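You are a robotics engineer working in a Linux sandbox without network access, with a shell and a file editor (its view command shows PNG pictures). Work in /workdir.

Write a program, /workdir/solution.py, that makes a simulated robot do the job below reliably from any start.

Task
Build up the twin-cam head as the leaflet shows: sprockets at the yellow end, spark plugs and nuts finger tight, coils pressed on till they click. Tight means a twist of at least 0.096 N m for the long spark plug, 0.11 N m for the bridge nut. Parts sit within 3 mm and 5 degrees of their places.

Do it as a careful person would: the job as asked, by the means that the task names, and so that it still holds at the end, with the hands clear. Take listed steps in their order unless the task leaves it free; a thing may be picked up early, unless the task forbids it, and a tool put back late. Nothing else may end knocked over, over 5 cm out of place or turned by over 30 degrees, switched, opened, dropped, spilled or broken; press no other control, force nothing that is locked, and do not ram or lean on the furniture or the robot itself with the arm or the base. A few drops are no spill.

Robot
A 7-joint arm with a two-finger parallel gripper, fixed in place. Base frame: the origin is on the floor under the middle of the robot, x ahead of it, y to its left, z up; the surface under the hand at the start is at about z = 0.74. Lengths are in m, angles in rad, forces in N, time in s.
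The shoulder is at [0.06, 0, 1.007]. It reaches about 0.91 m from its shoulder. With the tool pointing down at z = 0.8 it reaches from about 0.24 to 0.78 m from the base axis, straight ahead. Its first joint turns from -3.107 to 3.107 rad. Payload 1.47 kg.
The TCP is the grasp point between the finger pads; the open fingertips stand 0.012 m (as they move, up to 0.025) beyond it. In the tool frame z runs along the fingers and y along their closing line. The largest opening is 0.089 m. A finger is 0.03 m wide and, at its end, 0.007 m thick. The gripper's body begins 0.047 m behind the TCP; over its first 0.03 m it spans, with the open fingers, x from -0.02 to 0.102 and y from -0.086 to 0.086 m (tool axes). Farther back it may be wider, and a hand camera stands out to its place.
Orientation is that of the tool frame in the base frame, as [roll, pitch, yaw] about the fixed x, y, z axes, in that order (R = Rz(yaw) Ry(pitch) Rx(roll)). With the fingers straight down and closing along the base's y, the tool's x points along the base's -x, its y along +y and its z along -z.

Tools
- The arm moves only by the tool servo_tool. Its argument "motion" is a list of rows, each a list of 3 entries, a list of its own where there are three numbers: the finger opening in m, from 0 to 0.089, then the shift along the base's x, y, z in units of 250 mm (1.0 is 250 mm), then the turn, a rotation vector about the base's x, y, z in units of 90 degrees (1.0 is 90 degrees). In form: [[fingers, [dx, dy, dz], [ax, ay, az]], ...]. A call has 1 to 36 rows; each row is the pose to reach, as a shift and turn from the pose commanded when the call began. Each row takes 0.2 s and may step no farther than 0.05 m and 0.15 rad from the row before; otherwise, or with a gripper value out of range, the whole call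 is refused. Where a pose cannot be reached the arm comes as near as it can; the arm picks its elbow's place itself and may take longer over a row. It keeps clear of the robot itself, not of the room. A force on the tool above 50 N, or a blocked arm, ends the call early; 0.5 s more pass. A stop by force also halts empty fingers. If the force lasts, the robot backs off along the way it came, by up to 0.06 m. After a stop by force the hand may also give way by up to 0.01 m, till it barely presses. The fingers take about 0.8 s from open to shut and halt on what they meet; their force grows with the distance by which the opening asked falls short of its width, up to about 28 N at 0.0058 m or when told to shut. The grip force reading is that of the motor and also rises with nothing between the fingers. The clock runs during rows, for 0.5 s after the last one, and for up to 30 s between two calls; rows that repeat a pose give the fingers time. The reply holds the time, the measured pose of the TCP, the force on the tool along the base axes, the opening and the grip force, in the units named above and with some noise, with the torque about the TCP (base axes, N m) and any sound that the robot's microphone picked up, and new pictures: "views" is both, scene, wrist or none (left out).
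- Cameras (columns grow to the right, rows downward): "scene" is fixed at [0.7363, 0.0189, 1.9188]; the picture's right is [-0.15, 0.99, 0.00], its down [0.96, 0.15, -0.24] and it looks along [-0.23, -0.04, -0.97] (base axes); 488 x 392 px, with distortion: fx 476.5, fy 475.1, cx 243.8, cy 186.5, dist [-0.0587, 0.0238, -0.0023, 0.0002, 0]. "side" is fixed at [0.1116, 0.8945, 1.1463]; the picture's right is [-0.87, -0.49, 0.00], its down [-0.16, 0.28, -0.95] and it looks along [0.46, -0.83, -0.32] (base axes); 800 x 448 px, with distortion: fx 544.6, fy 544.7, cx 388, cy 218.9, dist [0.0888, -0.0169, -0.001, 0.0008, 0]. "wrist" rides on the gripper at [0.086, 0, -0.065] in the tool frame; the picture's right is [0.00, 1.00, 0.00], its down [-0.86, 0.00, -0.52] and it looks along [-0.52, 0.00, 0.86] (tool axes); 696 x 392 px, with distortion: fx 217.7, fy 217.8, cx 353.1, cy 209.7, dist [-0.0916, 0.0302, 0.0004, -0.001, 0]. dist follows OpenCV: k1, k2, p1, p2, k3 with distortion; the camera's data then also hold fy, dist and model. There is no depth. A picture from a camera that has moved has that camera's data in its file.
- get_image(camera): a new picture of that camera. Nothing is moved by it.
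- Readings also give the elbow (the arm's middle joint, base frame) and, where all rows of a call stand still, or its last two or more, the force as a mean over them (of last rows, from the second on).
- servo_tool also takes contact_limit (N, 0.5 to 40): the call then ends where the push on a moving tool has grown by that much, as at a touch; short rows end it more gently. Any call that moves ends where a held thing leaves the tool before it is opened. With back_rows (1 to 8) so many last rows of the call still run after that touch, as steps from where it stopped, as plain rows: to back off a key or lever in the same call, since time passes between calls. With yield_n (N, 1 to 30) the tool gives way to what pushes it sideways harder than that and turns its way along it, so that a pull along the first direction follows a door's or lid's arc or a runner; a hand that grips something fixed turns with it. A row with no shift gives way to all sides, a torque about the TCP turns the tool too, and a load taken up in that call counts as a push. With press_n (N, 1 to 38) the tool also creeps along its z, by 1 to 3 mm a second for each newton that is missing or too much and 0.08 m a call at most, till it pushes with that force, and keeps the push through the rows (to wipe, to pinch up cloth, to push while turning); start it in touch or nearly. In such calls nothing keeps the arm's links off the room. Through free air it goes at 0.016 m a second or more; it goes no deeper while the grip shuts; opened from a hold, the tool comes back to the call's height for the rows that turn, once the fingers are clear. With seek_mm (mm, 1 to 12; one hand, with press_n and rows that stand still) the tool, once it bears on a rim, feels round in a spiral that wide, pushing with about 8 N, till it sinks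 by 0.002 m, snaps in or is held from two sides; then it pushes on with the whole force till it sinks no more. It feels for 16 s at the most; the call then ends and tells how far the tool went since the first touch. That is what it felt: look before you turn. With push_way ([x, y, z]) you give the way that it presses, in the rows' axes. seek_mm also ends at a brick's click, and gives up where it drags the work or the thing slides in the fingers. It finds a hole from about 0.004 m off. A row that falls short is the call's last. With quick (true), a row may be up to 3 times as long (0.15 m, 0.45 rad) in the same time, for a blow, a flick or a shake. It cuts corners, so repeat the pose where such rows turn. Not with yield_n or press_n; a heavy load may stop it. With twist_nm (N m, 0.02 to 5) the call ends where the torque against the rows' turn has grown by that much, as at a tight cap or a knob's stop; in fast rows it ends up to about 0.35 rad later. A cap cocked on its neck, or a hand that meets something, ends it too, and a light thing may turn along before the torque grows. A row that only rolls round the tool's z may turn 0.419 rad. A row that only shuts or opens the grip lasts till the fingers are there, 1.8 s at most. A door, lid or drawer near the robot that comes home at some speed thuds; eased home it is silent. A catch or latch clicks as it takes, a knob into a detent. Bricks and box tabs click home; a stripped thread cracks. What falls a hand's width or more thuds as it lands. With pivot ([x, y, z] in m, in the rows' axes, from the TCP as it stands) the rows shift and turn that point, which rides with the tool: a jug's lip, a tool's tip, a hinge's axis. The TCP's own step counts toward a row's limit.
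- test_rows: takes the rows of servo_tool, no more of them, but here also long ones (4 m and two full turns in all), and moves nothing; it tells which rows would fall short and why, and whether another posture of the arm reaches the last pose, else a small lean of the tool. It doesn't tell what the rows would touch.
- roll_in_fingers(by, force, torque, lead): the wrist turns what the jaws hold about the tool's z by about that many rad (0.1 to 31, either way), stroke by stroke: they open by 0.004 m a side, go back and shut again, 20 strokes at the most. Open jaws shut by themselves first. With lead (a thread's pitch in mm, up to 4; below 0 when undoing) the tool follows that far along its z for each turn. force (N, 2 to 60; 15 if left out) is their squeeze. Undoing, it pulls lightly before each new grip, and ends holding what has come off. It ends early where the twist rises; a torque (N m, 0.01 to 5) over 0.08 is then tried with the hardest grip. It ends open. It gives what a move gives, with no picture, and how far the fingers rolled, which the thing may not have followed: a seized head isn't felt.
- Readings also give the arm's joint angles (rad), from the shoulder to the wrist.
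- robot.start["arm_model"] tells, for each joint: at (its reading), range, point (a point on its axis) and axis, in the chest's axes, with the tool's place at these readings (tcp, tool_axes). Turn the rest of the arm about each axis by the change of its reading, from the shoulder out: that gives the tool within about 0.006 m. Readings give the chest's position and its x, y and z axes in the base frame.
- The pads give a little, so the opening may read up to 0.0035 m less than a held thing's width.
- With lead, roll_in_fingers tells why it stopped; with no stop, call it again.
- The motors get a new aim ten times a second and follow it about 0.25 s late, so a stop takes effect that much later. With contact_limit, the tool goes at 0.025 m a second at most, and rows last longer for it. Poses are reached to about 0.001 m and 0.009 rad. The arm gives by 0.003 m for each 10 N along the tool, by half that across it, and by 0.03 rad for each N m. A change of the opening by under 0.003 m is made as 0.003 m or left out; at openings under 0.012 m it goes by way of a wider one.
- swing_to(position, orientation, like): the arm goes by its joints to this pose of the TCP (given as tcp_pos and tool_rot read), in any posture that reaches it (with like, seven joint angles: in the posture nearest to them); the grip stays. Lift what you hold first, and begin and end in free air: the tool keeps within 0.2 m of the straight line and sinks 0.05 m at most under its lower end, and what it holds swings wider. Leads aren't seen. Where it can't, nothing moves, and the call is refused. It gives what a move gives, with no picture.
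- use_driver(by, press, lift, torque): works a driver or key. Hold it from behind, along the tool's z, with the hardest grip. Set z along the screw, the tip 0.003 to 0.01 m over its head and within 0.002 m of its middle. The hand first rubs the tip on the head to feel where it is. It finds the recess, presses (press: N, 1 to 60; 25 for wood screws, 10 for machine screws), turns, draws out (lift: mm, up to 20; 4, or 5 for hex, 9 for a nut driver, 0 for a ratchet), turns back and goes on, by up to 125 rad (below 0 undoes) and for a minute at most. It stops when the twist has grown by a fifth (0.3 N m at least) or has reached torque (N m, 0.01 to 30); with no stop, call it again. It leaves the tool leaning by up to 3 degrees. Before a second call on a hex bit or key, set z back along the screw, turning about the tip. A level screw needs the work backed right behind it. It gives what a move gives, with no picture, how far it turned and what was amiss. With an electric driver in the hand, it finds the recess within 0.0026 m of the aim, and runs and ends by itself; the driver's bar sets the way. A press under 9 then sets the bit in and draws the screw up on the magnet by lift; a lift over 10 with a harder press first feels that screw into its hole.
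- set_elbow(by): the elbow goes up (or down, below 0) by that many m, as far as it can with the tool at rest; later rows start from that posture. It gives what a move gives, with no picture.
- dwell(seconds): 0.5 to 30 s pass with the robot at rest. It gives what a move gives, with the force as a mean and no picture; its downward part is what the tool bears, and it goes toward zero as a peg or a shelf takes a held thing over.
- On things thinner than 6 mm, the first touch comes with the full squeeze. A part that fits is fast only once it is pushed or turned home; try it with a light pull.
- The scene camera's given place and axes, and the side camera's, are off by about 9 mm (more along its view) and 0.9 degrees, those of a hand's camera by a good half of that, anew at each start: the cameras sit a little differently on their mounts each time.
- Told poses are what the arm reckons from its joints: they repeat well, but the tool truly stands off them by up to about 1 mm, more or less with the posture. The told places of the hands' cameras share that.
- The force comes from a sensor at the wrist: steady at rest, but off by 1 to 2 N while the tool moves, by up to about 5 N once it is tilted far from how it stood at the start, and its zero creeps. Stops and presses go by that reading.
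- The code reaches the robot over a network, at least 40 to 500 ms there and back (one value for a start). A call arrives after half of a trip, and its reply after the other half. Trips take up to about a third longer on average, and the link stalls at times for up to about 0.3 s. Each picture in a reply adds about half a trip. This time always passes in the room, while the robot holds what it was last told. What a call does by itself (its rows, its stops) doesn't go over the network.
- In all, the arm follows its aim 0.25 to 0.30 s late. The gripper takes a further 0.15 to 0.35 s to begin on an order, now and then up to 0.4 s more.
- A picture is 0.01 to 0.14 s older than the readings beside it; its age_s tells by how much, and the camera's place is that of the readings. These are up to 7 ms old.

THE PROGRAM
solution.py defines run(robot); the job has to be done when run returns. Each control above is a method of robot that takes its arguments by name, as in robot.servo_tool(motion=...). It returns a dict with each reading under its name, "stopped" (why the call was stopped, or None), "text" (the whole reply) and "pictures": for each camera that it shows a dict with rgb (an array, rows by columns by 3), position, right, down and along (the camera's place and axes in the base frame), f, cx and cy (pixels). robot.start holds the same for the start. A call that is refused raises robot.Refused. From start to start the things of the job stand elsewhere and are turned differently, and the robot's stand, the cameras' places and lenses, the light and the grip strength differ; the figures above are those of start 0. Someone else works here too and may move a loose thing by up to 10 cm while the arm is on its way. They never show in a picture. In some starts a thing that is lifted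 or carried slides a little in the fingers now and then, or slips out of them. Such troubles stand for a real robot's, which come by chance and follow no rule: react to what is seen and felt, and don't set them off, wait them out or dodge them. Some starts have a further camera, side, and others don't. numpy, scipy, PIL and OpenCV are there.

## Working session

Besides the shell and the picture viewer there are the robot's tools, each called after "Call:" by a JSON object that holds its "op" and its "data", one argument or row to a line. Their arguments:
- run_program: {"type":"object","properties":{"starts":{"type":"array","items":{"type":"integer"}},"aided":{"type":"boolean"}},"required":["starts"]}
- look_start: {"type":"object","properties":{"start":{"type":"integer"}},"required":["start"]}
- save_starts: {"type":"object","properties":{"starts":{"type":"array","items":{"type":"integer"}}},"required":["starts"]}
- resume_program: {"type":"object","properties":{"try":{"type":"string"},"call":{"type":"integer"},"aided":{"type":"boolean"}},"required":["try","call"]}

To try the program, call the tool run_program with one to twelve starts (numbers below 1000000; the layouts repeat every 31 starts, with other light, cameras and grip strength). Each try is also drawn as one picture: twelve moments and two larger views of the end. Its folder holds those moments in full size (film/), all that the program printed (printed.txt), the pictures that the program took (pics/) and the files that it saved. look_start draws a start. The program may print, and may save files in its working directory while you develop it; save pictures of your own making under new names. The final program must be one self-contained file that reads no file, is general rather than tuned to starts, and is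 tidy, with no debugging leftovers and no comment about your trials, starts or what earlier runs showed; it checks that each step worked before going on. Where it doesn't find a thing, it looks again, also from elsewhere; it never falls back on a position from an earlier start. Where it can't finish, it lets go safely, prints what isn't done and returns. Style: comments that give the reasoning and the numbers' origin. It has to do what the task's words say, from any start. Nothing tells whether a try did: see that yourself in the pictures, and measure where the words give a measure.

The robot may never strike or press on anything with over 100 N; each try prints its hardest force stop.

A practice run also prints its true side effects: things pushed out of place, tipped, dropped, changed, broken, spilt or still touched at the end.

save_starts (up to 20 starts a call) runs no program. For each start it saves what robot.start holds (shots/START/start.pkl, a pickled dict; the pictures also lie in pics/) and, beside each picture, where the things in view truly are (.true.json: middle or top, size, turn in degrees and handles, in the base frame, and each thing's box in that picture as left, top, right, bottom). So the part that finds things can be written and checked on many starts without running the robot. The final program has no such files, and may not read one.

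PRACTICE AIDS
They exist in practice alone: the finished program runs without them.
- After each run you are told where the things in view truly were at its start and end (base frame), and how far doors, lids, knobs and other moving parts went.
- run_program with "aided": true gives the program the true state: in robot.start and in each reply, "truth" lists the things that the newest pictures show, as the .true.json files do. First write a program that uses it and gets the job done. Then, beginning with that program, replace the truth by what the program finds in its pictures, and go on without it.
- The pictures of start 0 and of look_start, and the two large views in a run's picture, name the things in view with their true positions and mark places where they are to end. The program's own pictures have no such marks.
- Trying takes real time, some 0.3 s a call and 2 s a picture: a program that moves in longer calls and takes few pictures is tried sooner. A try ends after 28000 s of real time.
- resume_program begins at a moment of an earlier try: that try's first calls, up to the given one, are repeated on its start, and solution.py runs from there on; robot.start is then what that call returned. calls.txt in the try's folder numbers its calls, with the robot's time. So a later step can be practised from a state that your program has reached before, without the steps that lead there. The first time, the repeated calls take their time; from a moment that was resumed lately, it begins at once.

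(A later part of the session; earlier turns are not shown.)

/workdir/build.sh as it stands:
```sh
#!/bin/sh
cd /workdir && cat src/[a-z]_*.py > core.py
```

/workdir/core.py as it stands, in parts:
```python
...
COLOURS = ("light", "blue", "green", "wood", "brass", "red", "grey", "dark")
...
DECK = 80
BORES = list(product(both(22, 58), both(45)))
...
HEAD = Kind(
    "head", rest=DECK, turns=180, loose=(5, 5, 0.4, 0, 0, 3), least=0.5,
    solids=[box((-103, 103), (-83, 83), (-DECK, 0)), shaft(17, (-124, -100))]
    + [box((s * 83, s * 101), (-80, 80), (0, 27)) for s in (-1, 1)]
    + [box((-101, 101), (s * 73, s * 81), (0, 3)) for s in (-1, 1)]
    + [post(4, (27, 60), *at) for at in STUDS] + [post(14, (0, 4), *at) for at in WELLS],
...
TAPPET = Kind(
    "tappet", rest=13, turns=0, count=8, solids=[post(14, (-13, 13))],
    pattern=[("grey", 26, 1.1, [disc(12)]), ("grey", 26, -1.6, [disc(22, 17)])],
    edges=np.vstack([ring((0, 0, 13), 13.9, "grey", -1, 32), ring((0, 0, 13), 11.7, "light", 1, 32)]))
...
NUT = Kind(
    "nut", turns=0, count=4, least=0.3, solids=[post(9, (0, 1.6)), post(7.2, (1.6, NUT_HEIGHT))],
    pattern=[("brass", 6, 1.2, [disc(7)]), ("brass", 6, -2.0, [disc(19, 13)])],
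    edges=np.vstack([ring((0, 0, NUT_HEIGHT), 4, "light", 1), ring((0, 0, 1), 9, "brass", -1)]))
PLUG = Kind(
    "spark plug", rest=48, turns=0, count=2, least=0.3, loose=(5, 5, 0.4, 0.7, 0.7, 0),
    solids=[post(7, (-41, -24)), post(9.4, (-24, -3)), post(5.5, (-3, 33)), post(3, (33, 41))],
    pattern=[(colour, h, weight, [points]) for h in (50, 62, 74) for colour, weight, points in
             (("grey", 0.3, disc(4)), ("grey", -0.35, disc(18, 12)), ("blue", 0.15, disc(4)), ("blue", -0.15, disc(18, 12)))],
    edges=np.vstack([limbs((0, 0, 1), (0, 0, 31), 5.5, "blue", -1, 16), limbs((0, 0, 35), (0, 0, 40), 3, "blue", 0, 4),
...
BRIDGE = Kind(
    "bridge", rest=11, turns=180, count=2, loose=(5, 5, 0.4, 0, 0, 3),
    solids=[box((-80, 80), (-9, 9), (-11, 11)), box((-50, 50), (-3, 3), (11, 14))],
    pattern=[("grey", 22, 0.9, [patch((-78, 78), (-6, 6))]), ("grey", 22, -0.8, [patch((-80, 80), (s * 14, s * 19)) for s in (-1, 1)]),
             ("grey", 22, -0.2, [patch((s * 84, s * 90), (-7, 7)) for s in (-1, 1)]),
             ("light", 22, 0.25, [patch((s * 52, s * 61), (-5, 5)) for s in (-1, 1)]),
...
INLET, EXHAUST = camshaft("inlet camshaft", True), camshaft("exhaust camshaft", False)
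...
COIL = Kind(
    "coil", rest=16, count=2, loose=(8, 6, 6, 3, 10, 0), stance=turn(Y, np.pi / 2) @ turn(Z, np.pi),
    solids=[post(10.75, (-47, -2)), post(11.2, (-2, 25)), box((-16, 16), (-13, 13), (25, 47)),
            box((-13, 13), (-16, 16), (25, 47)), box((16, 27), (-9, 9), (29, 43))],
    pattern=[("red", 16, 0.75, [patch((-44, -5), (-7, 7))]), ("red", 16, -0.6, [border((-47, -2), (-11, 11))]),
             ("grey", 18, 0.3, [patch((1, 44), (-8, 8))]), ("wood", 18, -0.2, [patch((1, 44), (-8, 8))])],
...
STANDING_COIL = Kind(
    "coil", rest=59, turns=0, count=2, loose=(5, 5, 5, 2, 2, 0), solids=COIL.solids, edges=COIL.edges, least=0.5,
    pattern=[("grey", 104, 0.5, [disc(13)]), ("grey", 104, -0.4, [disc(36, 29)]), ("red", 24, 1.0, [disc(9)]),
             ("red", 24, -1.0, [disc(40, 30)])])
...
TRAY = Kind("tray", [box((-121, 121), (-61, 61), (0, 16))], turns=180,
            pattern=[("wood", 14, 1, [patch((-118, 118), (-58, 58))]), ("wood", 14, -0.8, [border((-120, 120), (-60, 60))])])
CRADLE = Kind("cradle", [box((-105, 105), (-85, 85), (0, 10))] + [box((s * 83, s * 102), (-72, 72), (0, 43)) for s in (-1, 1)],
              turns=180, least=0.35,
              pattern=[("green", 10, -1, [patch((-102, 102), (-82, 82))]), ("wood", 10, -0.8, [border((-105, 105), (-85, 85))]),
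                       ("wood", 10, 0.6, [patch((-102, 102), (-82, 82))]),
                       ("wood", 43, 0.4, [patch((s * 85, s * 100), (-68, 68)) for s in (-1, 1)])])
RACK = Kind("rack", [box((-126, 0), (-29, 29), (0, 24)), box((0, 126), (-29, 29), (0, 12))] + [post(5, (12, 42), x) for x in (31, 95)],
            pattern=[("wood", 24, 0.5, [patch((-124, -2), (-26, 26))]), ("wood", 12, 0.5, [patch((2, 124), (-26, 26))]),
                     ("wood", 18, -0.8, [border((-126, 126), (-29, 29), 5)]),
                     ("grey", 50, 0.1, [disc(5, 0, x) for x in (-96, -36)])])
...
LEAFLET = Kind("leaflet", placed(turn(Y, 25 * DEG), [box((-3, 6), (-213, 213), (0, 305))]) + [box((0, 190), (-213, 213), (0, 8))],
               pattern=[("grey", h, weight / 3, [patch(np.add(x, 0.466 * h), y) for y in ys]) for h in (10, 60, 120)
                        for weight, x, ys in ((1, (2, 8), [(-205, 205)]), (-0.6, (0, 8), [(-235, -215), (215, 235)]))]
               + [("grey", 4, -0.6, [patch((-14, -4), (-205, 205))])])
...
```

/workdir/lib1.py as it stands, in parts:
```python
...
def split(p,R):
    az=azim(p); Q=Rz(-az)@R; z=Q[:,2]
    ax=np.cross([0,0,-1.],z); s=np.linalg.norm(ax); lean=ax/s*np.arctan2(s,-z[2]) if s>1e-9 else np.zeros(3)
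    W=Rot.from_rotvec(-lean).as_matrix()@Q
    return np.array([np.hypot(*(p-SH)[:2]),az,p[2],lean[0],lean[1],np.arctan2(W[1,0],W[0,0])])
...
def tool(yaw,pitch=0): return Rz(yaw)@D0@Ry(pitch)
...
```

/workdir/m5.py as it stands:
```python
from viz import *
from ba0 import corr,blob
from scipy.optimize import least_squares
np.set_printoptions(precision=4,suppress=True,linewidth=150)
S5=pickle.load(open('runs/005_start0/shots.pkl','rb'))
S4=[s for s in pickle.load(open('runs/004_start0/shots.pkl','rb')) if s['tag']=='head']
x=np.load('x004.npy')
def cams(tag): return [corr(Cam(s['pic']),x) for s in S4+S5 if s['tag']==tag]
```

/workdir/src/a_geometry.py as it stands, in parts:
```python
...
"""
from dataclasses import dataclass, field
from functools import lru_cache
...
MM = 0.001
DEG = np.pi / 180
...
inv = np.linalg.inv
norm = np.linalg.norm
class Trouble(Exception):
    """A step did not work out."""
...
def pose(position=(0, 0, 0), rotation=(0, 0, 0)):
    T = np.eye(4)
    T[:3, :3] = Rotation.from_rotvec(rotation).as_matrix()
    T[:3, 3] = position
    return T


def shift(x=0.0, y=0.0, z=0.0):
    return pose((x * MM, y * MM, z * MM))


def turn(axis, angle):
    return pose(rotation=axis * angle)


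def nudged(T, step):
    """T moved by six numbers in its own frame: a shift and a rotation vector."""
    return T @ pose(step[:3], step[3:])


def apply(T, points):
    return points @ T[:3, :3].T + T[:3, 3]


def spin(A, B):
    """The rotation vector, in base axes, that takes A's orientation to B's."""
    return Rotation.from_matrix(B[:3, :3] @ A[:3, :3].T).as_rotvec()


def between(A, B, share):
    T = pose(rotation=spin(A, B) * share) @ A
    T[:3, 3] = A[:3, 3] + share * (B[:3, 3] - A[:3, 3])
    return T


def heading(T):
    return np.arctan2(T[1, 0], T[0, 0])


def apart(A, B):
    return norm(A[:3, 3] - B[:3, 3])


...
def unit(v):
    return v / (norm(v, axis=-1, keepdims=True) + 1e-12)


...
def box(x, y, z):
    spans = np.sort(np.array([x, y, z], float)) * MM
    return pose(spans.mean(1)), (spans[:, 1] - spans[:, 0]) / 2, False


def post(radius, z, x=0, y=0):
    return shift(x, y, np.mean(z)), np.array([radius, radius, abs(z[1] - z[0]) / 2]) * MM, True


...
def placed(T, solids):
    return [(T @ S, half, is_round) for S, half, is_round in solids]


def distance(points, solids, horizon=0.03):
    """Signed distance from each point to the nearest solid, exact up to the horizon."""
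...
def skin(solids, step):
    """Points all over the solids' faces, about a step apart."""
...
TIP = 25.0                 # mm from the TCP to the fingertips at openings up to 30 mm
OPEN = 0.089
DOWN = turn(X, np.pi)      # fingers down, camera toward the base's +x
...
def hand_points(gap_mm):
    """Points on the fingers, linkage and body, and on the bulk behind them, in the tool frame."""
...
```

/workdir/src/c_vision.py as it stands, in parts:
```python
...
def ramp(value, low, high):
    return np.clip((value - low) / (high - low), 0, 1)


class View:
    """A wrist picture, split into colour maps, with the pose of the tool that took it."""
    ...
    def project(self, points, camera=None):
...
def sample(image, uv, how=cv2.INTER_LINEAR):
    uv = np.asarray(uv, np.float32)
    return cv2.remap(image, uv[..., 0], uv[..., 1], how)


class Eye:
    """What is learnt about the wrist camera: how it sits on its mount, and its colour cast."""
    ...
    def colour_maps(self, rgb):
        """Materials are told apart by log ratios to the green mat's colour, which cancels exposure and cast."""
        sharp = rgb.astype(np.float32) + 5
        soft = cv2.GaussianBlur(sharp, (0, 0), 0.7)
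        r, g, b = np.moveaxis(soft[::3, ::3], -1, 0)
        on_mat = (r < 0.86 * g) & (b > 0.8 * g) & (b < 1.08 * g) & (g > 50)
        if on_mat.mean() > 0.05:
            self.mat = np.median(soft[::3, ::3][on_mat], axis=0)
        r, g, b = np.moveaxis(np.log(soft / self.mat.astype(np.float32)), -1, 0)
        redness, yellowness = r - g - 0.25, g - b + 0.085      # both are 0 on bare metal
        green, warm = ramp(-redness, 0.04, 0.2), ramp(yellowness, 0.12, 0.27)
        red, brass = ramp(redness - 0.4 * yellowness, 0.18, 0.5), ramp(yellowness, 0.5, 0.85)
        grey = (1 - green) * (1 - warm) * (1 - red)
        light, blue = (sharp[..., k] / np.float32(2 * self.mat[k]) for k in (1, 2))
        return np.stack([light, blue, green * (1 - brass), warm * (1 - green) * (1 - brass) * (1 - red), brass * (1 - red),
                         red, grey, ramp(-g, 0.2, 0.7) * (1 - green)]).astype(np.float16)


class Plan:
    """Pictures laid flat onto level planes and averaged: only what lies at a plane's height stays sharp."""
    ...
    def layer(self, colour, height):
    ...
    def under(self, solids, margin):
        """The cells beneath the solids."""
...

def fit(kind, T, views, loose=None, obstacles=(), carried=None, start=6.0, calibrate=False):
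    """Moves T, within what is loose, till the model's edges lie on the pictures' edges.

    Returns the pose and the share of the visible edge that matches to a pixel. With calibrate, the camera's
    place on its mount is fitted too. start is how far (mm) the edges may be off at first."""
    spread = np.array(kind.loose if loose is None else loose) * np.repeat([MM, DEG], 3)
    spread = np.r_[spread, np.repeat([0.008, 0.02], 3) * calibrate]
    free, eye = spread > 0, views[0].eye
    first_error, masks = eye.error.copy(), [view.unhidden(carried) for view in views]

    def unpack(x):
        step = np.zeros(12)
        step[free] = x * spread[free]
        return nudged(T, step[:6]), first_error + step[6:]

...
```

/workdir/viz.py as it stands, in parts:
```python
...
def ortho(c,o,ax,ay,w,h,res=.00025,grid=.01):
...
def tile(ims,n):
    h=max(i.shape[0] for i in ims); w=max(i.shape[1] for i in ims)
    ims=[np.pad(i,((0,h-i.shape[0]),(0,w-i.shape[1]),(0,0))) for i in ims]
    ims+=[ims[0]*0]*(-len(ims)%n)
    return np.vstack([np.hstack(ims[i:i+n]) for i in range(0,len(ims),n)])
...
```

View /workdir/v/a.png

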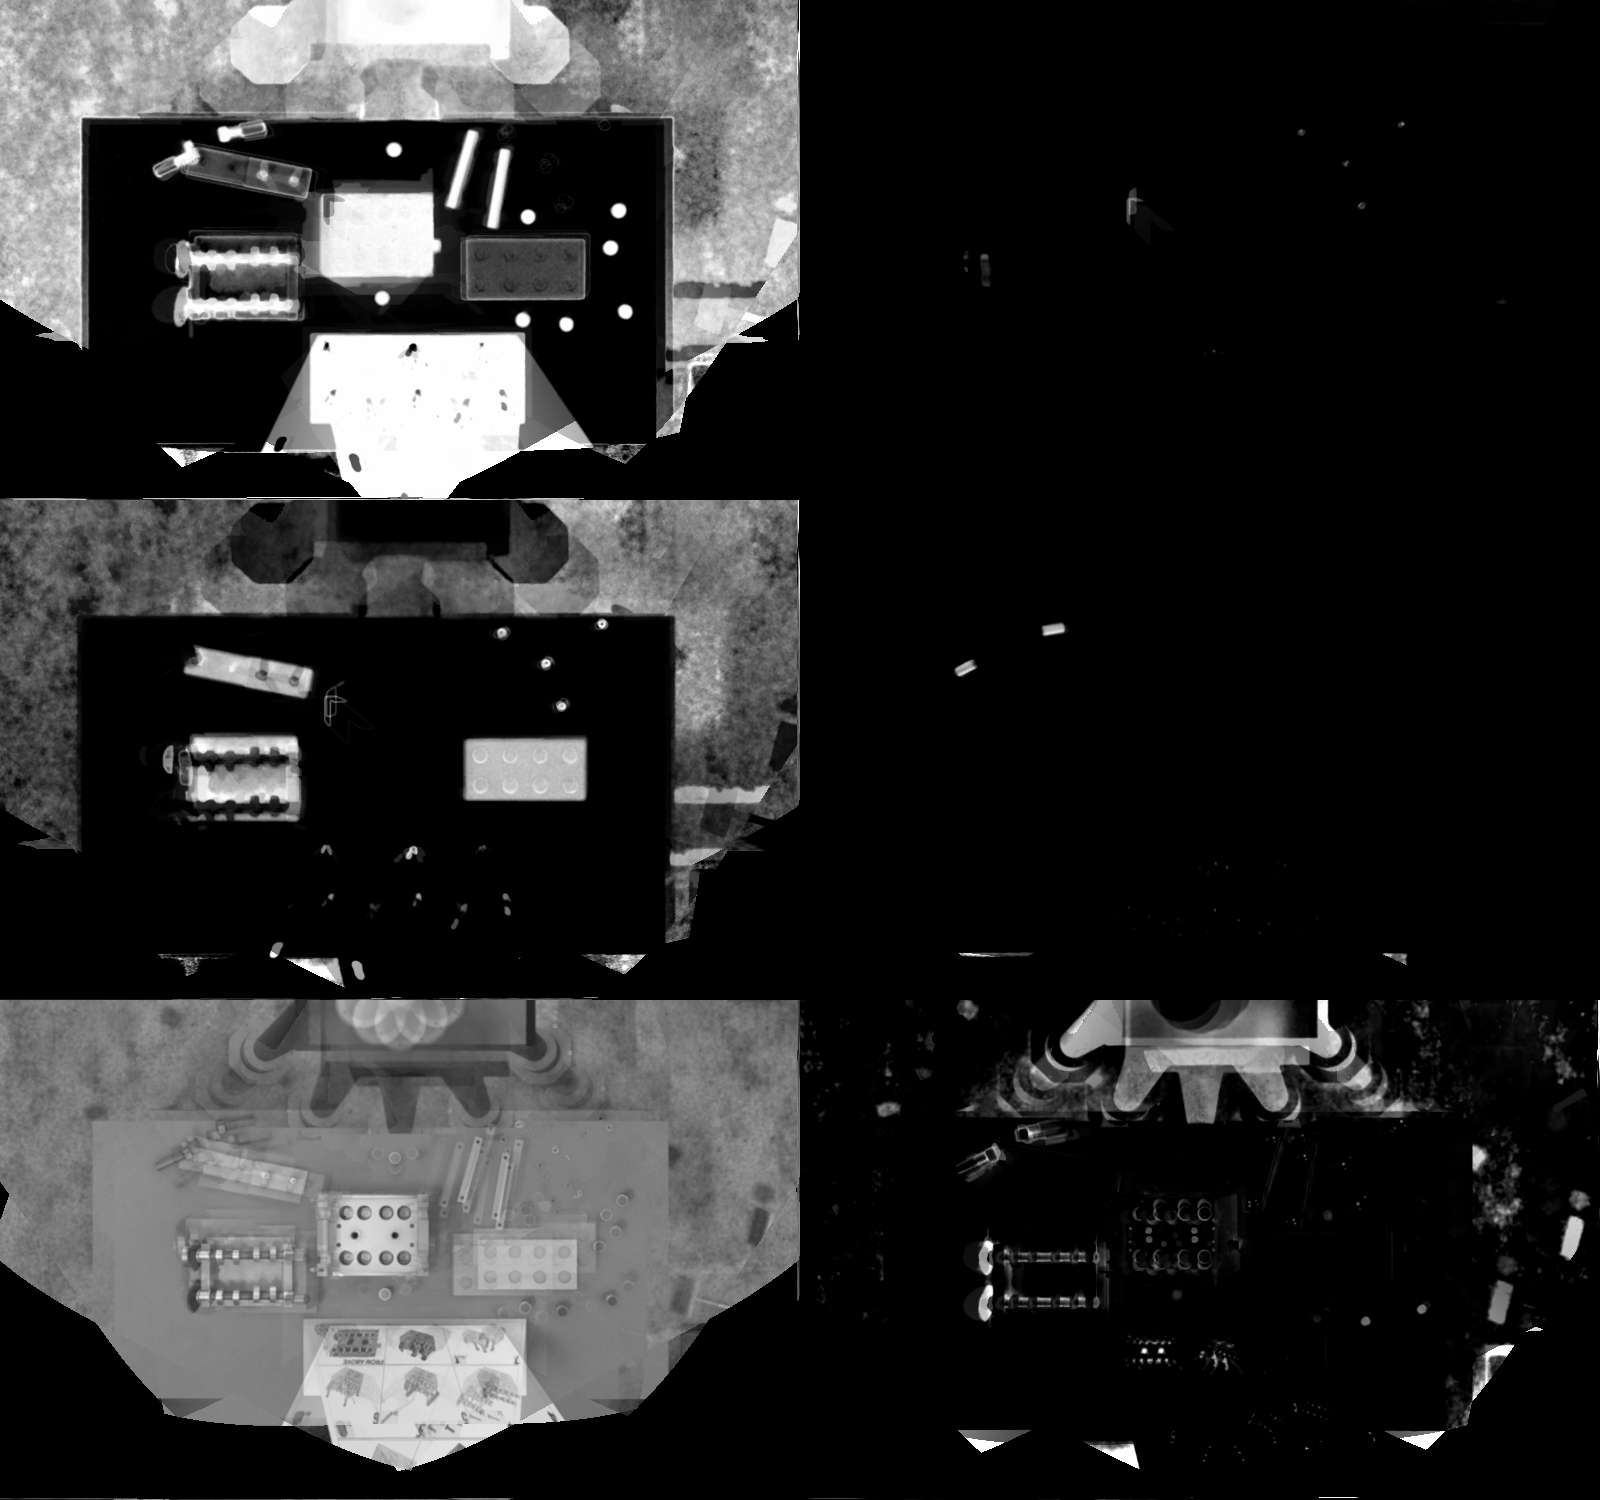

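View /workdir/v/b.png

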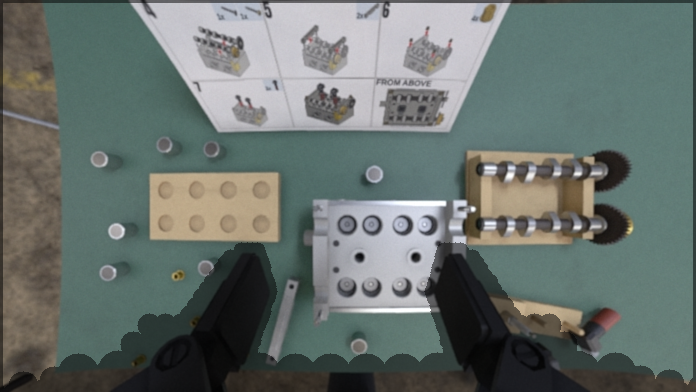

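```bash
cd /workdir/src && python3 - <<'EOF'
import re
s=open('c_vision.py').read()
s=s.replace("ramp(yellowness, 0.12, 0.27)","ramp(yellowness, 0.08, 0.2)").replace("ramp(yellowness, 0.5, 0.85)","ramp(yellowness, 0.38, 0.6)")
s=s.replace("def fit(kind, T, views, loose=None, obstacles=(), carried=None, start=6.0, calibrate=False):","def fit(kind, T, views, loose=None, axes=None, obstacles=(), carried=None, start=6.0, calibrate=False):")
s=s.replace("""    Returns the pose and the share of the visible edge that matches to a pixel. With calibrate, the camera's
    place on its mount is fitted too. start is how far (mm) the edges may be off at first.\"\"\"
""","""    Returns the pose and the share of the visible edge that matches to a pixel. loose counts along T's own axes
    or the given ones; start is how far (mm) the edges may be off at first. With calibrate, the camera's place
    on its mount is fitted too.\"\"\"
    axes = T if axes is None else axes
""")
s=s.replace("return nudged(T, step[:6]), first_error","return nudged(axes, step[:6]) @ inv(axes) @ T, first_error")
open('c_vision.py','w').write(s)
s=open('a_geometry.py').read()
s=s.replace("from dataclasses import","import heapq\nfrom dataclasses import")
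s=s.replace('''def turn(axis, angle):''','''def raised(T, mm):
    return shift(z=mm) @ T


def turn(axis, angle):''')
open('a_geometry.py','w').write(s)
s=open('c_vision.py').read()
s=s.replace("raised","lift")
open('c_vision.py','w').write(s)
EOF
cat > d_arm.py <<'EOF'


# ---------------------------------------------------------------- the arm

SHOULDER = np.array([0.06, 0.0, 1.007])
CAMERA = pose((0.0865, 0, -0.065), Y * -31.1 * DEG) @ turn(Z, np.pi / 2)      # in the tool frame


def outward(T):
    return unit((T[:3, 3] - SHOULDER) * (1, 1, 0))


def bearing(T):
    return np.arctan2(T[1, 3] - SHOULDER[1], T[0, 3] - SHOULDER[0])


def twist(T):
    """About the last joint's angle: 0 with the camera on the side away from the robot."""
    ahead = unit(np.cross(T[:3, 2], np.cross(Z, outward(T))))
    return np.arctan2(-T[:3, 1] @ ahead, T[:3, 0] @ ahead)


def overreach(T):
    """1 if the pose is too far out, -1 if it folds the arm too tightly, else 0.

    The wrist joint lies 0.247 m behind the TCP and 0.076 m beside its axis; stretched, the arm holds it
    0.649 m from the shoulder. Close in and high up, the elbow would swing back toward the robot's post."""
    out, along = outward(T), T[:3, 2]
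    wrist = T[:3, 3] - SHOULDER - 0.247 * along + 0.076 * unit(np.cross(np.cross(Z, out), along))
    if norm(wrist) > 0.638:
        return 1
    return -int(wrist @ out < 0.1 + 0.5 * max(wrist[2], 0))


def in_reach(T):
    """The last joint ends at 175 degrees, and a sideways lean uses up some of that."""
    sideways = np.arcsin(abs(T[:3, 2] @ np.cross(Z, outward(T))))
    return overreach(T) == 0 and abs(twist(T)) + sideways < 152 * DEG


def climb(T, height):
    """Waypoints straight up from T to a height, drawn in or out no more than the reach asks."""
    path = [T]
    while path[-1][2, 3] < height - 1e-6:
        T = raised(T, min(40, (height - T[2, 3]) / MM))
        for _ in range(30):
            if not overreach(T):
                break
            T = pose(-0.01 * overreach(T) * outward(T)) @ T
        path.append(T)
    return path


def arc(A, B):
    """Waypoints from A to B much as the joints take it: round the base, and never across the last joint's end."""
    def about_base(angle):
        return pose(SHOULDER) @ turn(Z, angle) @ pose(-SHOULDER)

    ends = [about_base(-bearing(T)) @ T @ turn(Z, -twist(T)) for T in (A, B)]
    count = int(max(apart(A, B) / 0.035, abs(twist(B) - twist(A)) / 0.25, norm(spin(*ends)) / 0.12)) + 1
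    return [about_base(bearing(A) + s * (bearing(B) - bearing(A))) @ between(*ends, s)
            @ turn(Z, twist(A) + s * (twist(B) - twist(A))) for s in np.arange(1, count + 1) / count]


class Arm:
    """The robot's controls, with poses as matrices. Rows are steps from the measured pose, which takes out sag."""

    def __init__(self, robot):
        self.robot, self.eye = robot, Eye()
        self.opening = OPEN         # as asked for
        self.holding = False
        self.note(robot.start)

    def note(self, reply):
        self.reply, self.gap = reply, reply["finger_gap"]
        self.tool = pose(reply["tcp_pos"], Rotation.from_euler("xyz", reply["tool_rot"]).as_rotvec())
        if self.holding and self.gap < 0.004:
            self.holding = False
            raise Trouble("it slipped out of the fingers")
        return reply["stopped"]

    def send(self, poses, origin, **options):
        rows = [[float(self.opening), ((T[:3, 3] - origin[:3, 3]) / 0.25).tolist(), (spin(origin, T) / (np.pi / 2)).tolist()]
                for T in poses]
        return self.note(self.robot.servo_tool(motion=rows, **options))

    def stay(self, rows=1, **options):
        return self.send([self.tool] * rows, self.tool, **options)

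    def rows_along(self, waypoints, speed):
        poses = [self.tool]
        for target in waypoints:
            start = poses[-1]
            count = int(max(apart(start, target) / (0.2 * speed), norm(spin(start, target)) / 0.13)) + 1
            poses += [between(start, target, i / count) for i in range(1, count + 1)]
        return poses

    def move(self, *waypoints, speed=0.2):
        """Goes through free air; anything that ends it early is trouble."""
        poses = self.rows_along(waypoints, speed) + [waypoints[-1]]
        for i in range(0, len(poses) - 1, 20):
            stopped = self.send(poses[i + 1:i + 21], poses[i])
            if stopped or "out of reach" in self.reply["text"]:
                raise Trouble(stopped or "the arm fell short")

    def settle(self, target):
        """Goes to the pose and takes out what the arm misses it by."""
        for _ in range(3):
            self.move(target, speed=0.08)
            if apart(self.tool, target) < 0.0003 and norm(spin(self.tool, target)) < 0.004:
                break

    def feel(self, target, force=5):
        """Creeps toward the pose; tells whether it touched something on the way."""
        poses = self.rows_along([target], 0.025)
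        return bool(self.send(poses[:0:-(1 + len(poses) // 36)][::-1], self.tool, contact_limit=force))

    def swing(self, target):
        """Goes by the joints, into the upright elbow posture: a long run of rows lets the elbow wander."""
        like = [bearing(target), 0.0, 0.0, 1.7, 0.0, 1.2, twist(target)]
        try:
            stopped = self.note(self.robot.swing_to(position=target[:3, 3].tolist(), like=[float(q) for q in like],
                                                    orientation=Rotation.from_matrix(target[:3, :3]).as_euler("xyz").tolist()))
        except self.robot.Refused:
            return self.move(*arc(self.tool, target))
        if stopped:
            raise Trouble(stopped)

    def open(self, opening):
        self.holding = False
        if abs(opening - self.opening) > 1e-6:
            self.opening = opening
            self.stay()

    def shut(self):
        self.open(0.0)
        self.holding = self.gap > 0.004

    def look(self):
        self.stay(views="wrist")
        return View(self.reply["pictures"]["wrist"], self.tool, self.gap, self.eye)
EOF
cat > e_bench.py <<'EOF'


# ---------------------------------------------------------------- the bench: what lies where, and how to get there

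@dataclass(eq=False)
class Thing:
    kind: Kind
    pose: np.ndarray

    @property
    def solids(self):
        return placed(self.pose, self.kind.solids)


def aimed(point, direction, range_, roll):
    """The tool pose whose camera looks at the point from the given direction."""
    camera = pose(point + range_ * direction)
    right = unit(np.cross(np.cross(Z, np.cross(Z, outward(camera))), direction))
    camera[:3, :3] = np.c_[right, np.cross(-direction, right), -direction]
    return camera @ turn(Z, roll) @ inv(CAMERA)


class Bench:
    def __init__(self, arm):
        self.arm = arm
        self.table = 0.74           # as told; a touch on the head's deck makes it exact
        self.head = None
        self.mounted = []           # things on the head, with poses in the head's frame
        self.things = []            # all others
        self.carried = None         # points on the thing in the hand, in the tool frame
        self.plan = self.mat = None

    def obstacles(self, but=None):
        solids = [solid for thing in self.things if thing is not but for solid in thing.solids]
        if self.head:
            solids += self.head.solids + placed(self.head.pose, [s for thing in self.mounted if thing is not but for s in thing.solids])
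        return solids

    def is_clear(self, path, margin):
        points = np.vstack([*hand_points(round(self.arm.gap / MM))] + ([] if self.carried is None else [self.carried]))[::3]
        solids = self.obstacles() + [box((0, 2000), (-2000, 2000), (0, self.table / MM))]
        return all(distance(apply(T, points), solids, margin).min() >= margin for T in path)

    def travel(self, target):
        """Goes the direct way where that is short and clear, else up, across by the joints, and down."""
        arm = self.arm
        direct = arc(arm.tool, target)
        if apart(arm.tool, target) < 0.22 and not any(map(overreach, direct)) and self.is_clear(direct, 0.012):
            return arm.move(*direct)
        # At 0.29 m over the table all but the leaflet is passed; go higher till that is too.
        for height in self.table + np.arange(0.29, 0.46, 0.04):
            up, down = climb(arm.tool, height), climb(target, height)[::-1]
            if self.is_clear(arc(up[-1], down[0]), 0.03):
                break
        if len(up) > 1:
            arm.move(*up[1:])
        arm.swing(down[0])
        if len(down) > 1:
            arm.move(*down[1:], speed=0.15)

    def look_at(self, point, wanted=Z, range_=0.19):
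        """A picture of the point, from as near the wanted direction as there is reach, room and a free line of sight."""
        self.arm.open(OPEN)
        directions = [Z] + [np.array([np.sin(t) * np.cos(a), np.sin(t) * np.sin(a), np.cos(t)])
                            for t in np.array([14, 28, 42]) * DEG for a in np.arange(12) * 30 * DEG]
        options = sorted(product(directions, (1, 1.25, 1.5, 1.9), (0, 1, -1)),
                         key=lambda o: norm(o[0] - unit(wanted)) + 0.7 * o[1] + 0.1 * abs(o[2]))
        for direction, farther, roll in options:
            T = aimed(point, direction, range_ * farther, roll)
            sight = point + direction * np.arange(0.045, range_, 0.01)[:, None]
            if in_reach(T) and distance(sight, self.obstacles()).min() > 0.006 and self.is_clear([T], 0.025):
                self.travel(T)
                return self.arm.look()
        raise Trouble("there is no place to look from")

    def sweep(self, offset=0):
        """Pictures of the whole table, from two arcs round the robot; the hand stays above the leaflet's top."""
        self.arm.open(OPEN)
        side = 1 if self.arm.tool[1, 3] > 0 else -1
        views = []
        for radius, lean, bearings in ((0.58, 0, (56, 28, 0, -28, -56)), (0.48, 14, (-60, -30, 0, 30, 60))):
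            for angle in (side * np.array(bearings) + offset) * DEG:
                out = np.array([np.cos(angle), np.sin(angle), 0])
                camera = (SHOULDER + radius * out) * (1, 1, 0) + (self.table + 0.41) * Z
                self.travel(aimed(camera, unit(Z + np.tan(lean * DEG) * out), 0, 0))
                views.append(self.arm.look())
        return views

    def lay_out(self, views):
        """The plan of the table, and the mat in it: the convex hull of the largest green area."""
        self.plan = Plan(views, self.table, (0.05, -0.9), (1.15, 0.9))
        green = cv2.morphologyEx((self.plan.layer("green", 0) > 0.6).astype(np.uint8), cv2.MORPH_OPEN, np.ones((5, 5), np.uint8))
        outlines = cv2.findContours(green, cv2.RETR_EXTERNAL, cv2.CHAIN_APPROX_SIMPLE)[0]
        if not outlines:
            raise Trouble("the table is not in sight")
        self.mat = cv2.fillConvexPoly(0 * green, cv2.convexHull(max(outlines, key=cv2.contourArea)), 1) > 0

    def find_head(self, views):
        """The head's pose from the one picture that shows it best: that does not need the pictures to agree."""
        matches = [match for view in views
                   for match in Plan([view], self.table, view.camera[:2, 3] - 0.3, view.camera[:2, 3] + 0.3).match(HEAD, most=1)]
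        if not matches:
            raise Trouble("the head is not in sight")
        return max(matches, key=lambda match: match[0])[1]

    def calibrate(self, far_views):
        """Learns how the camera sits by turning the hand over the head, whose bores make a fine target."""
        arm, T = self.arm, self.find_head(far_views)
        self.head = Thing(HEAD, T)
        views = []
        for angle in np.array([135, 45, -45, -135]) * DEG:
            self.travel(pose(T[:3, 3] + 0.13 * Z, Z * (bearing(T) + angle)) @ DOWN)
            views.append(arm.look())
        # The mount is off by up to a centimetre, too much for edges: first make each picture's own match agree.
        bores = np.c_[BORES, np.zeros(8)] * MM
        seen = [(view, view.project(apply(found @ turn(Z, np.pi * (found[:3, 0] @ T[:3, 0] < 0)), bores))) for view in views
                for _, found in Plan([view], self.table, T[:2, 3] - 0.16, T[:2, 3] + 0.16).match(HEAD, most=1)]

        def moved(x):
            return nudged(T, np.r_[x[6:8], 0, 0, 0, x[8]])

        x = least_squares(lambda x: np.concatenate([x / np.repeat([0.004, 0.008, 0.03], 3)] + [
            (view.project(apply(moved(x), bores), nudged(view.told, x[:6])) - uv).ravel() / 3 for view, uv in seen]),
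            np.zeros(9), loss="soft_l1", x_scale=0.01).x
        arm.eye.error = x[:6]
        T, _ = fit(HEAD, moved(x), views, start=5, calibrate=True)
        views += [view for view in far_views if norm((view.camera[:3, 3] - T[:3, 3])[:2]) < 0.3]
        T, _ = fit(HEAD, T, views, start=4, calibrate=True)
        # Pictures cannot tell a low deck from a high camera; a fingertip on the bare middle of the deck can.
        above = pose(T[:3, 3] + (TIP + 15) * MM * Z, Z * heading(T)) @ DOWN
        above = min((above @ turn(Z, k * np.pi / 2) for k in (1, 3)), key=lambda A: abs(twist(A)))
        arm.open(0.0)
        self.travel(raised(above, 70))
        arm.move(above, speed=0.1)
        if not arm.feel(raised(above, -30), force=3):
            raise Trouble("the head's deck is not where it was seen")
        T[2, 3] = arm.tool[2, 3] - TIP * MM
        self.table = T[2, 3] - DECK * MM
        arm.move(raised(above, 70))
        arm.eye.doubt = 0.004
        T, share = fit(HEAD, T, views, loose=(5, 5, 0, 0, 0, 3), start=3, calibrate=True)
        if share < 0.5:
            raise Trouble("the camera could not be calibrated")
        self.head.pose = self.yellow_end_first(T, far_views)

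    def yellow_end_first(self, T, views):
        """The head's pattern is the same both ways round; the yellow patch on one corner's sides decides."""
        faces = [(np.array([(103, y, z) for y in range(-78, -60, 4) for z in range(-40, -14, 4)]) * MM, X),
                 (np.array([(x, -83, z) for x in range(80, 100, 4) for z in range(-40, -14, 4)]) * MM, -Y)]

        def yellow(T):
            return max([0] + [sample(view.maps[COLOURS.index("brass")].astype(np.float32), view.project(apply(T, points))[None]).mean()
                              for view in views for points, normal in faces
                              if unit(apply(inv(T), view.camera[:3, 3]) - points[0]) @ normal > 0.2])

        ends = [T, T @ turn(Z, np.pi)]
        for end in ends + [None]:
            first, second = sorted(ends, key=yellow, reverse=True)
            if yellow(first) > yellow(second) + 0.3:
                return first
            if end is not None:
                views = views + [self.look_at(apply(end, np.array([0.11, -0.09, -0.02])), end[:3, :3] @ (1, -1, 1.5), 0.25)]
        raise Trouble("the yellow end is not in sight")

    def left(self, kind):
        return kind.count - sum(thing.kind.name == kind.name for thing in self.mounted)

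    def take_stock(self, views):
        """Finds every loose thing in the pictures, large ones first, so that their details are not taken for small ones."""
        self.lay_out(views)
        plan, self.things = self.plan, []
        free = self.mat & ~plan.under(self.head.solids, 0.004)
        for kind in (LEAFLET, TRAY, CRADLE, RACK):
            taken = plan.under([solid for thing in self.things for solid in thing.solids], 0)
            self.things += [Thing(kind, T) for _, T in plan.match(kind, free & ~taken)[:1]]
        free &= ~plan.under([s for thing in self.things if thing.kind is LEAFLET for s in thing.solids], 0)
        for kinds in ((INLET,), (EXHAUST,), (BRIDGE,), (COIL, STANDING_COIL), (PLUG,), (TAPPET,), (NUT,)):
            matches = []
            for kind in kinds if self.left(kinds[0]) else ():
                for score, T in plan.match(kind, free):
                    nearest = sorted(views, key=lambda view: apart(view.camera, T))[:4]
                    T, share = fit(kind, T, nearest, obstacles=self.obstacles())
                    matches.append((score + (share if len(kinds) > 1 else 0), Thing(kind, T)))
            chosen = []
            for _, thing in sorted(matches, key=lambda match: -match[0]):
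                core = skin(thing.solids[:1], 0.01)
                if len(chosen) < self.left(thing.kind) and all(distance(core, other.solids).min() > -0.003 for other in chosen):
                    chosen.append(thing)
                    free &= ~plan.under(thing.solids, 0.004)
            self.things += chosen
EOF
cd .. && ./build.sh && cat > dev.py <<'EOF'
"""development harness: logs views and fits"""
import sys,pickle,time,traceback
sys.path.insert(0,'/workdir')
import numpy as np, core, cv2
from core import *
np.set_printoptions(precision=4,suppress=True,linewidth=170)
LOG=dict(views=[],fits=[]); F=None
def log(*a):
    print(*a,file=F,flush=True)
def install(robot):
    global F
    F=open('log.txt','w')
    look0=Arm.look
    def look(self):
        v=look0(self); v.index=len(LOG['views']); p=dict(self.reply['pictures']['wrist']); p['rgb']=cv2.imencode('.png',p['rgb'])[1]
        LOG['views'].append(dict(pic=p,tool=v.tool,gap=v.gap,truth=self.reply.get('truth'),time=self.reply['time'],q=self.reply['joint angles'],who=sys._getframe(1).f_code.co_name,error=self.eye.error.copy()))
        log('  look',v.index,sys._getframe(1).f_code.co_name,round(self.reply['time']),v.tool[:3,3],'q',np.round(self.reply['joint angles'],2)); return v
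    Arm.look=look
    fit0=core.fit
    def fit(kind,T,views,**k):
        T2,share=fit0(kind,T,views,**k); who=sys._getframe(1).f_code.co_name
        LOG['fits'].append(dict(kind=[n for n,v in vars(core).items() if v is kind][0],T0=T.copy(),T=T2.copy(),views=[v.index for v in views],share=share,who=who,k={a:b for a,b in k.items() if a!='carried'},error=views[0].eye.error.copy()))
        if who!='take_stock': log('  fit',len(LOG['fits'])-1,who,kind.name,[v.index for v in views],T2[:3,3],'d',np.round((T2-T)[:3,3]*1000,1),np.round(spin(T,T2)/DEG,1),'share',round(share,2))
        return T2,share
    core.fit=fit
    note0=Arm.note
    def note(self,r):
        if r['stopped'] or 'out of reach' in r['text'] or 'sound' in r['text'] or 'click' in r['text']:
            log('  stop',sys._getframe(2).f_code.co_name,round(r['time']),r['tcp_pos'],'F',r['wrist_force'],'g',r['finger_gap'],r['stopped'],extra(r))
        return note0(self,r)
    Arm.note=note
    sw=robot.swing_to
    def swing_to(**k):
        try: return sw(**k)
        except robot.Refused as e: log('  REFUSED',e,np.round(k['position'],3),np.round(k['like'],2)); raise
    robot.swing_to=swing_to
def extra(o):
    return [l[:200] for l in o['text'].split('\n') if l.split(':')[0] not in ('time','tcp_pos','tool_rot','wrist_force','ft_torque','finger_gap','grasp_force','joint angles','elbow','chest position','chest axes',"joints allow a turn about the tool's z of") and not (o['stopped'] and o['stopped'] in l)]
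def save():
    pickle.dump(LOG,open('log.pkl','wb'))
def load(run):
    L=pickle.load(open(f'/workdir/runs/{run}/log.pkl','rb')); eye=Eye(); eye.doubt=.004; eye.error=L['views'][-1]['error']
    class Lazy(dict):
        def __missing__(s,i):
            d=L['views'][i]; p=dict(d['pic']); p['rgb']=cv2.imdecode(p['rgb'],1); v=View(p,d['tool'],d['gap'],eye); v.index=i; v.truth=d['truth']; s[i]=v; return v
    return L,Lazy(),eye
EOF
cat > solution.py <<'EOF'
import sys
sys.path.insert(0,'/workdir')
import dev
from dev import *
def run(robot):
    dev.install(robot)
    try:
        t=time.time()
        arm=Arm(robot); b=Bench(arm); V=b.sweep(); b.calibrate(V); log('eye',arm.eye.error,'table',b.table,'head',b.head.pose[:3,3],heading(b.head.pose)/DEG)
        b.take_stock(V)
        for th in b.things: log(th.kind.name,th.pose[:3,3],round(heading(th.pose@inv(th.kind.stance))/DEG))
        dev.LOG['things']=[(th.kind.name,th.pose) for th in b.things]; dev.LOG['head']=b.head.pose
        print('eye',arm.eye.error,'table',round(b.table,4),len(b.things),round(time.time()-t))
    finally: dev.save()
EOF
python3 -c "
from core import *
np.set_printoptions(precision=3,suppress=True)
print(CAMERA); T=aimed(np.array([.6,0,1.1]),Z,0,0); print(T,twist(T),twist(T@turn(Z,.5)),overreach(T))"
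```

```text
[[ 0.    -0.856 -0.517  0.086]
 [ 1.     0.     0.     0.   ]
 [ 0.    -0.517  0.856 -0.065]
 [ 0.     0.     0.     1.   ]]
[[-0.856  0.    -0.517  0.64 ]
 [ 0.     1.     0.    -0.   ]
 [ 0.517 -0.    -0.856  1.   ]
 [ 0.     0.     0.     1.   ]] -3.141592653589793 -2.641592653589793 1
```

```bash
cd /workdir && sed -i 's/right = unit(np.cross(np.cross(Z, np.cross(Z, outward(camera))), direction))/right = unit(np.cross(outward(camera), direction))/' src/e_bench.py && ./build.sh && python3 -c "
from core import *
np.set_printoptions(precision=3,suppress=True)
T=aimed(np.array([.6,0,1.1]),Z,0,0); print(T,twist(T),twist(T@turn(Z,.5)),overreach(T))
T=aimed(np.array([.54,0,1.15]),unit(Z+.25*X),0,0); print(T,twist(T),overreach(T))"
```

```text
[[ 0.856 -0.     0.517  0.56 ]
 [-0.    -1.    -0.     0.   ]
 [ 0.517 -0.    -0.856  1.   ]
 [ 0.     0.     0.     1.   ]] 2.0554227844759546e-16 0.5000000000000002 0
[[ 0.956 -0.     0.293  0.476]
 [-0.    -1.    -0.     0.   ]
 [ 0.293  0.    -0.956  1.062]
 [ 0.     0.     0.     1.   ]] 2.1077241684062588e-16 0
```

Call:
{"op": "run_program", "data": {
  "starts": [8],
  "aided": true
}}

```text
start 8: the program ran to its end; ended at 77 s after 36 calls; force stops 0; side effects: none; picture: runs/013_start8/film.png
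truly, at the start (base frame, m): bucket tappet middle [0.332, 0.285, 0.753], turned 82.0 degrees; bucket tappet middle [0.799, 0.259, 0.753], turned -15.0 degrees; bucket tappet middle [0.682, 0.493, 0.753], turned -171.0 degrees; bucket tappet middle [0.443, 0.434, 0.753], turned -88.0 degrees; bucket tappet middle [0.439, 0.383, 0.753], turned 35.0 degrees; bucket tappet middle [0.372, 0.036, 0.753], turned -78.0 degrees; bucket tappet middle [0.719, 0.125, 0.753], turned -126.0 degrees; bucket tappet middle [0.404, 0.129, 0.753], turned -68.0 degrees; inlet camshaft middle [0.599, -0.338, 0.783], turned -90.0 degrees; exhaust camshaft middle [0.795, -0.384, 0.768], turned -49.0 degrees; cam bridge middle [0.441, 0.215, 0.752], turned -89.0 degrees; cam bridge middle [0.469, 0.293, 0.752], turned -92.0 degrees; long spark plug middle [0.396, -0.156, 0.788], turned -76.0 degrees; long spark plug middle [0.41, -0.214, 0.788], turned -76.0 degrees; pencil coil middle [0.389, -0.302, 0.762], turned 140.0 degrees; pencil coil middle [0.509, -0.494, 0.754], turned 161.0 degrees
truly, at the end (base frame, m): bucket tappet middle [0.332, 0.285, 0.753], turned 82.0 degrees; bucket tappet middle [0.799, 0.259, 0.753], turned -15.0 degrees; bucket tappet middle [0.682, 0.493, 0.753], turned -171.0 degrees; bucket tappet middle [0.443, 0.434, 0.753], turned -88.0 degrees; bucket tappet middle [0.439, 0.383, 0.753], turned 35.0 degrees; bucket tappet middle [0.372, 0.036, 0.753], turned -78.0 degrees; bucket tappet middle [0.719, 0.125, 0.753], turned -126.0 degrees; bucket tappet middle [0.404, 0.129, 0.753], turned -68.0 degrees; inlet camshaft middle [0.599, -0.338, 0.783], turned -90.0 degrees; exhaust camshaft middle [0.795, -0.384, 0.768], turned -49.0 degrees; cam bridge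 middle [0.441, 0.215, 0.752], turned -89.0 degrees; cam bridge middle [0.469, 0.293, 0.752], turned -92.0 degrees; long spark plug middle [0.396, -0.156, 0.788], turned -76.0 degrees; long spark plug middle [0.41, -0.214, 0.788], turned -76.0 degrees; pencil coil middle [0.389, -0.302, 0.762], turned 140.0 degrees; pencil coil middle [0.509, -0.494, 0.754], turned 161.0 degrees
eye [ 0.0005  0.0026 -0.0088  0.0028 -0.0069  0.0017] table 0.7419 24 72
```

```bash
cd /workdir && cat runs/013_start8/log.txt; python3 -c "
from dev import *
L,V,eye=load('013_start8'); print(str(V[0].truth)[:900])"
```

```text
  look 0 sweep 7 [0.3619 0.4479 1.0503] q [ 0.66 -0.16  0.3   2.19  0.1   0.57 -0.08]
  look 1 sweep 12 [0.5365 0.2535 1.0494] q [-0.07 -0.18  0.54  2.19  0.18  0.57 -0.13]
  look 2 sweep 15 [0.5995 0.0001 1.0503] q [ 0.47 -0.18 -0.45  2.18 -0.15  0.58  0.1 ]
  look 3 sweep 18 [ 0.5361 -0.2533  1.0498] q [ 0.1  -0.19 -0.56  2.19 -0.18  0.58  0.13]
  look 4 sweep 22 [ 0.3619 -0.4475  1.0498] q [-0.52 -0.18 -0.44  2.19 -0.14  0.57  0.1 ]
  look 5 sweep 25 [ 0.2677 -0.3602  1.0623] q [-0.6  -0.48 -0.37  2.28 -0.23  1.03  0.19]
  look 6 sweep 29 [ 0.4206 -0.2083  1.0621] q [-0.32 -0.46 -0.17  2.29 -0.1   1.    0.08]
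  look 7 sweep 33 [ 0.477  -0.0005  1.0626] q [-0.04 -0.45  0.04  2.29  0.02  1.   -0.02]
  look 8 sweep 36 [0.4202 0.2084 1.0621] q [ 0.24 -0.46  0.24  2.29  0.15  1.01 -0.12]
  look 9 sweep 40 [0.2681 0.3606 1.0625] q [ 0.52 -0.5   0.43  2.29  0.27  1.03 -0.22]
  look 10 calibrate 47 [ 0.5692 -0.0007  0.9499] q [ 0.03  0.14 -0.03  1.92  0.    1.08 -2.36]
  look 11 calibrate 52 [ 0.5687 -0.0015  0.9496] q [ 0.11  0.14 -0.12  1.92  0.02  1.08 -0.8 ]
  look 12 calibrate 57 [ 0.5687 -0.0019  0.9498] q [ 0.19  0.14 -0.21  1.92  0.04  1.08  0.76]
  look 13 calibrate 62 [ 0.5694 -0.0007  0.9508] q [ 0.28  0.15 -0.3   1.92  0.05  1.08  2.32]
  fit 0 calibrate head [10, 11, 12, 13] [0.5702 0.0001 0.82  ] d [ 0.2 -0.4 -0. ] [ 0.   0.  -0.2] share 0.95
  fit 1 calibrate head [10, 11, 12, 13, 1, 2, 3, 6, 7, 8] [0.5702 0.0001 0.821 ] d [ 0. -0.  1.] [ 0.   0.  -0.1] share 0.96
  stop feel 75 [0.571, 0.0003, 0.8469] F [0.1, -0.2, 0.3] g 0.0 stopped in row 6: the force on the tool changed by as much as was asked; the commanded pose now lies on the row's line, as far along as the tool got []
  fit 2 calibrate head [10, 11, 12, 13, 1, 2, 3, 6, 7, 8] [0.5702 0.0001 0.8219] d [-0.  0. -0.] [0. 0. 0.] share 0.96
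eye [ 0.0005  0.0026 -0.0088  0.0028 -0.0069  0.0017] table 0.7419 head [0.5702 0.0001 0.8219] -89.97751582199096
leaflet [ 0.7805 -0.0355  0.7419] 5
tray [0.639  0.2995 0.7419] 90
cradle [ 0.643  -0.3185  0.7419] 89
rack [ 0.4195 -0.249   0.7419] -77
inlet camshaft [ 0.5999 -0.3195  0.785 ] -90
exhaust camshaft [ 0.7895 -0.3764  0.7683] -49
bridge [0.4691 0.2938 0.7528] 178
bridge [0.4415 0.2155 0.7526] 1
coil [ 0.3927 -0.297   0.7622] 142
coil [ 0.5098 -0.5016  0.7541] -18
spark plug [ 0.3965 -0.1559  0.7899] 0
spark plug [ 0.4104 -0.2142  0.7897] 0
tappet [0.3727 0.036  0.7547] 0
tappet [0.4426 0.434  0.7538] 0
tappet [0.4046 0.1287 0.7547] 0
tappet [0.438  0.3836 0.7544] 0
tappet [0.719  0.1253 0.7545] 0
tappet [0.798  0.2588 0.7547] 0
tappet [0.6806 0.493  0.7547] 0
tappet [0.3323 0.2854 0.7549] 0
nut [0.4604 0.5064 0.7417] 0
nut [0.5053 0.3844 0.7418] 0
nut [0.4698 0.3338 0.7419] 0
nut [0.3621 0.3481 0.7419] 0
[{'name': 'bucket tappet', 'centre': [0.332, 0.285, 0.753], 'size': [0.028, 0.028, 0.026], 'yaw': 82.0, 'tilt': 0, 'foot_top_z': [0.74, 0.766]}, {'name': 'bucket tappet', 'centre': [0.799, 0.259, 0.753], 'size': [0.028, 0.028, 0.026], 'yaw': -15.0, 'tilt': 0, 'foot_top_z': [0.74, 0.766]}, {'name': 'bucket tappet', 'centre': [0.682, 0.493, 0.753], 'size': [0.028, 0.028, 0.026], 'yaw': -171.0, 'tilt': 0, 'foot_top_z': [0.74, 0.766]}, {'name': 'bucket tappet', 'centre': [0.443, 0.434, 0.753], 'size': [0.028, 0.028, 0.026], 'yaw': -88.0, 'tilt': 0, 'foot_top_z': [0.74, 0.766]}, {'name': 'bucket tappet', 'centre': [0.439, 0.383, 0.753], 'size': [0.028, 0.028, 0.026], 'yaw': 35.0, 'tilt': 0, 'foot_top_z': [0.74, 0.766]}, {'name': 'bucket tappet', 'centre': [0.372, 0.036, 0.753], 'size': [0.028, 0.028, 0.026], 'yaw': -78.0, 'tilt': 0, 'foot_top_z': [0.74, 0.766]}, {'name':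 'bucket tappet', 'cen
```

```bash
cd /workdir && python3 -c "
from m5 import *
ims=[]
a=np.radians(-80); ax=np.array([np.cos(a),np.sin(a),0]); ay=np.cross([0,0,1],ax)
for z in (.756,.772,.783): ims.append(ortho(cams('coil')[0],np.array([.362,-.318,z])+ax*.03,ax,ay,.08,.07,.0002))
a=np.radians(117); ax=np.array([np.cos(a),np.sin(a),0]); ay=np.cross([0,0,1],ax)
for z in (.768,.775,.783): ims.append(ortho(cams('coil2')[0],np.array([.423,-.4475,z])+ax*.03,ax,ay,.08,.07,.0002))
S=[s for s in pickle.load(open('runs/010_start0/shots.pkl','rb')) if s['tag']=='coil']
im2=[s['pic']['rgb'][40:390,150:550,::-1] for s in S[-3:]]
cv2.imwrite('v/a.png',tile(ims+im2,3))
"
```

```text
(no output)
```

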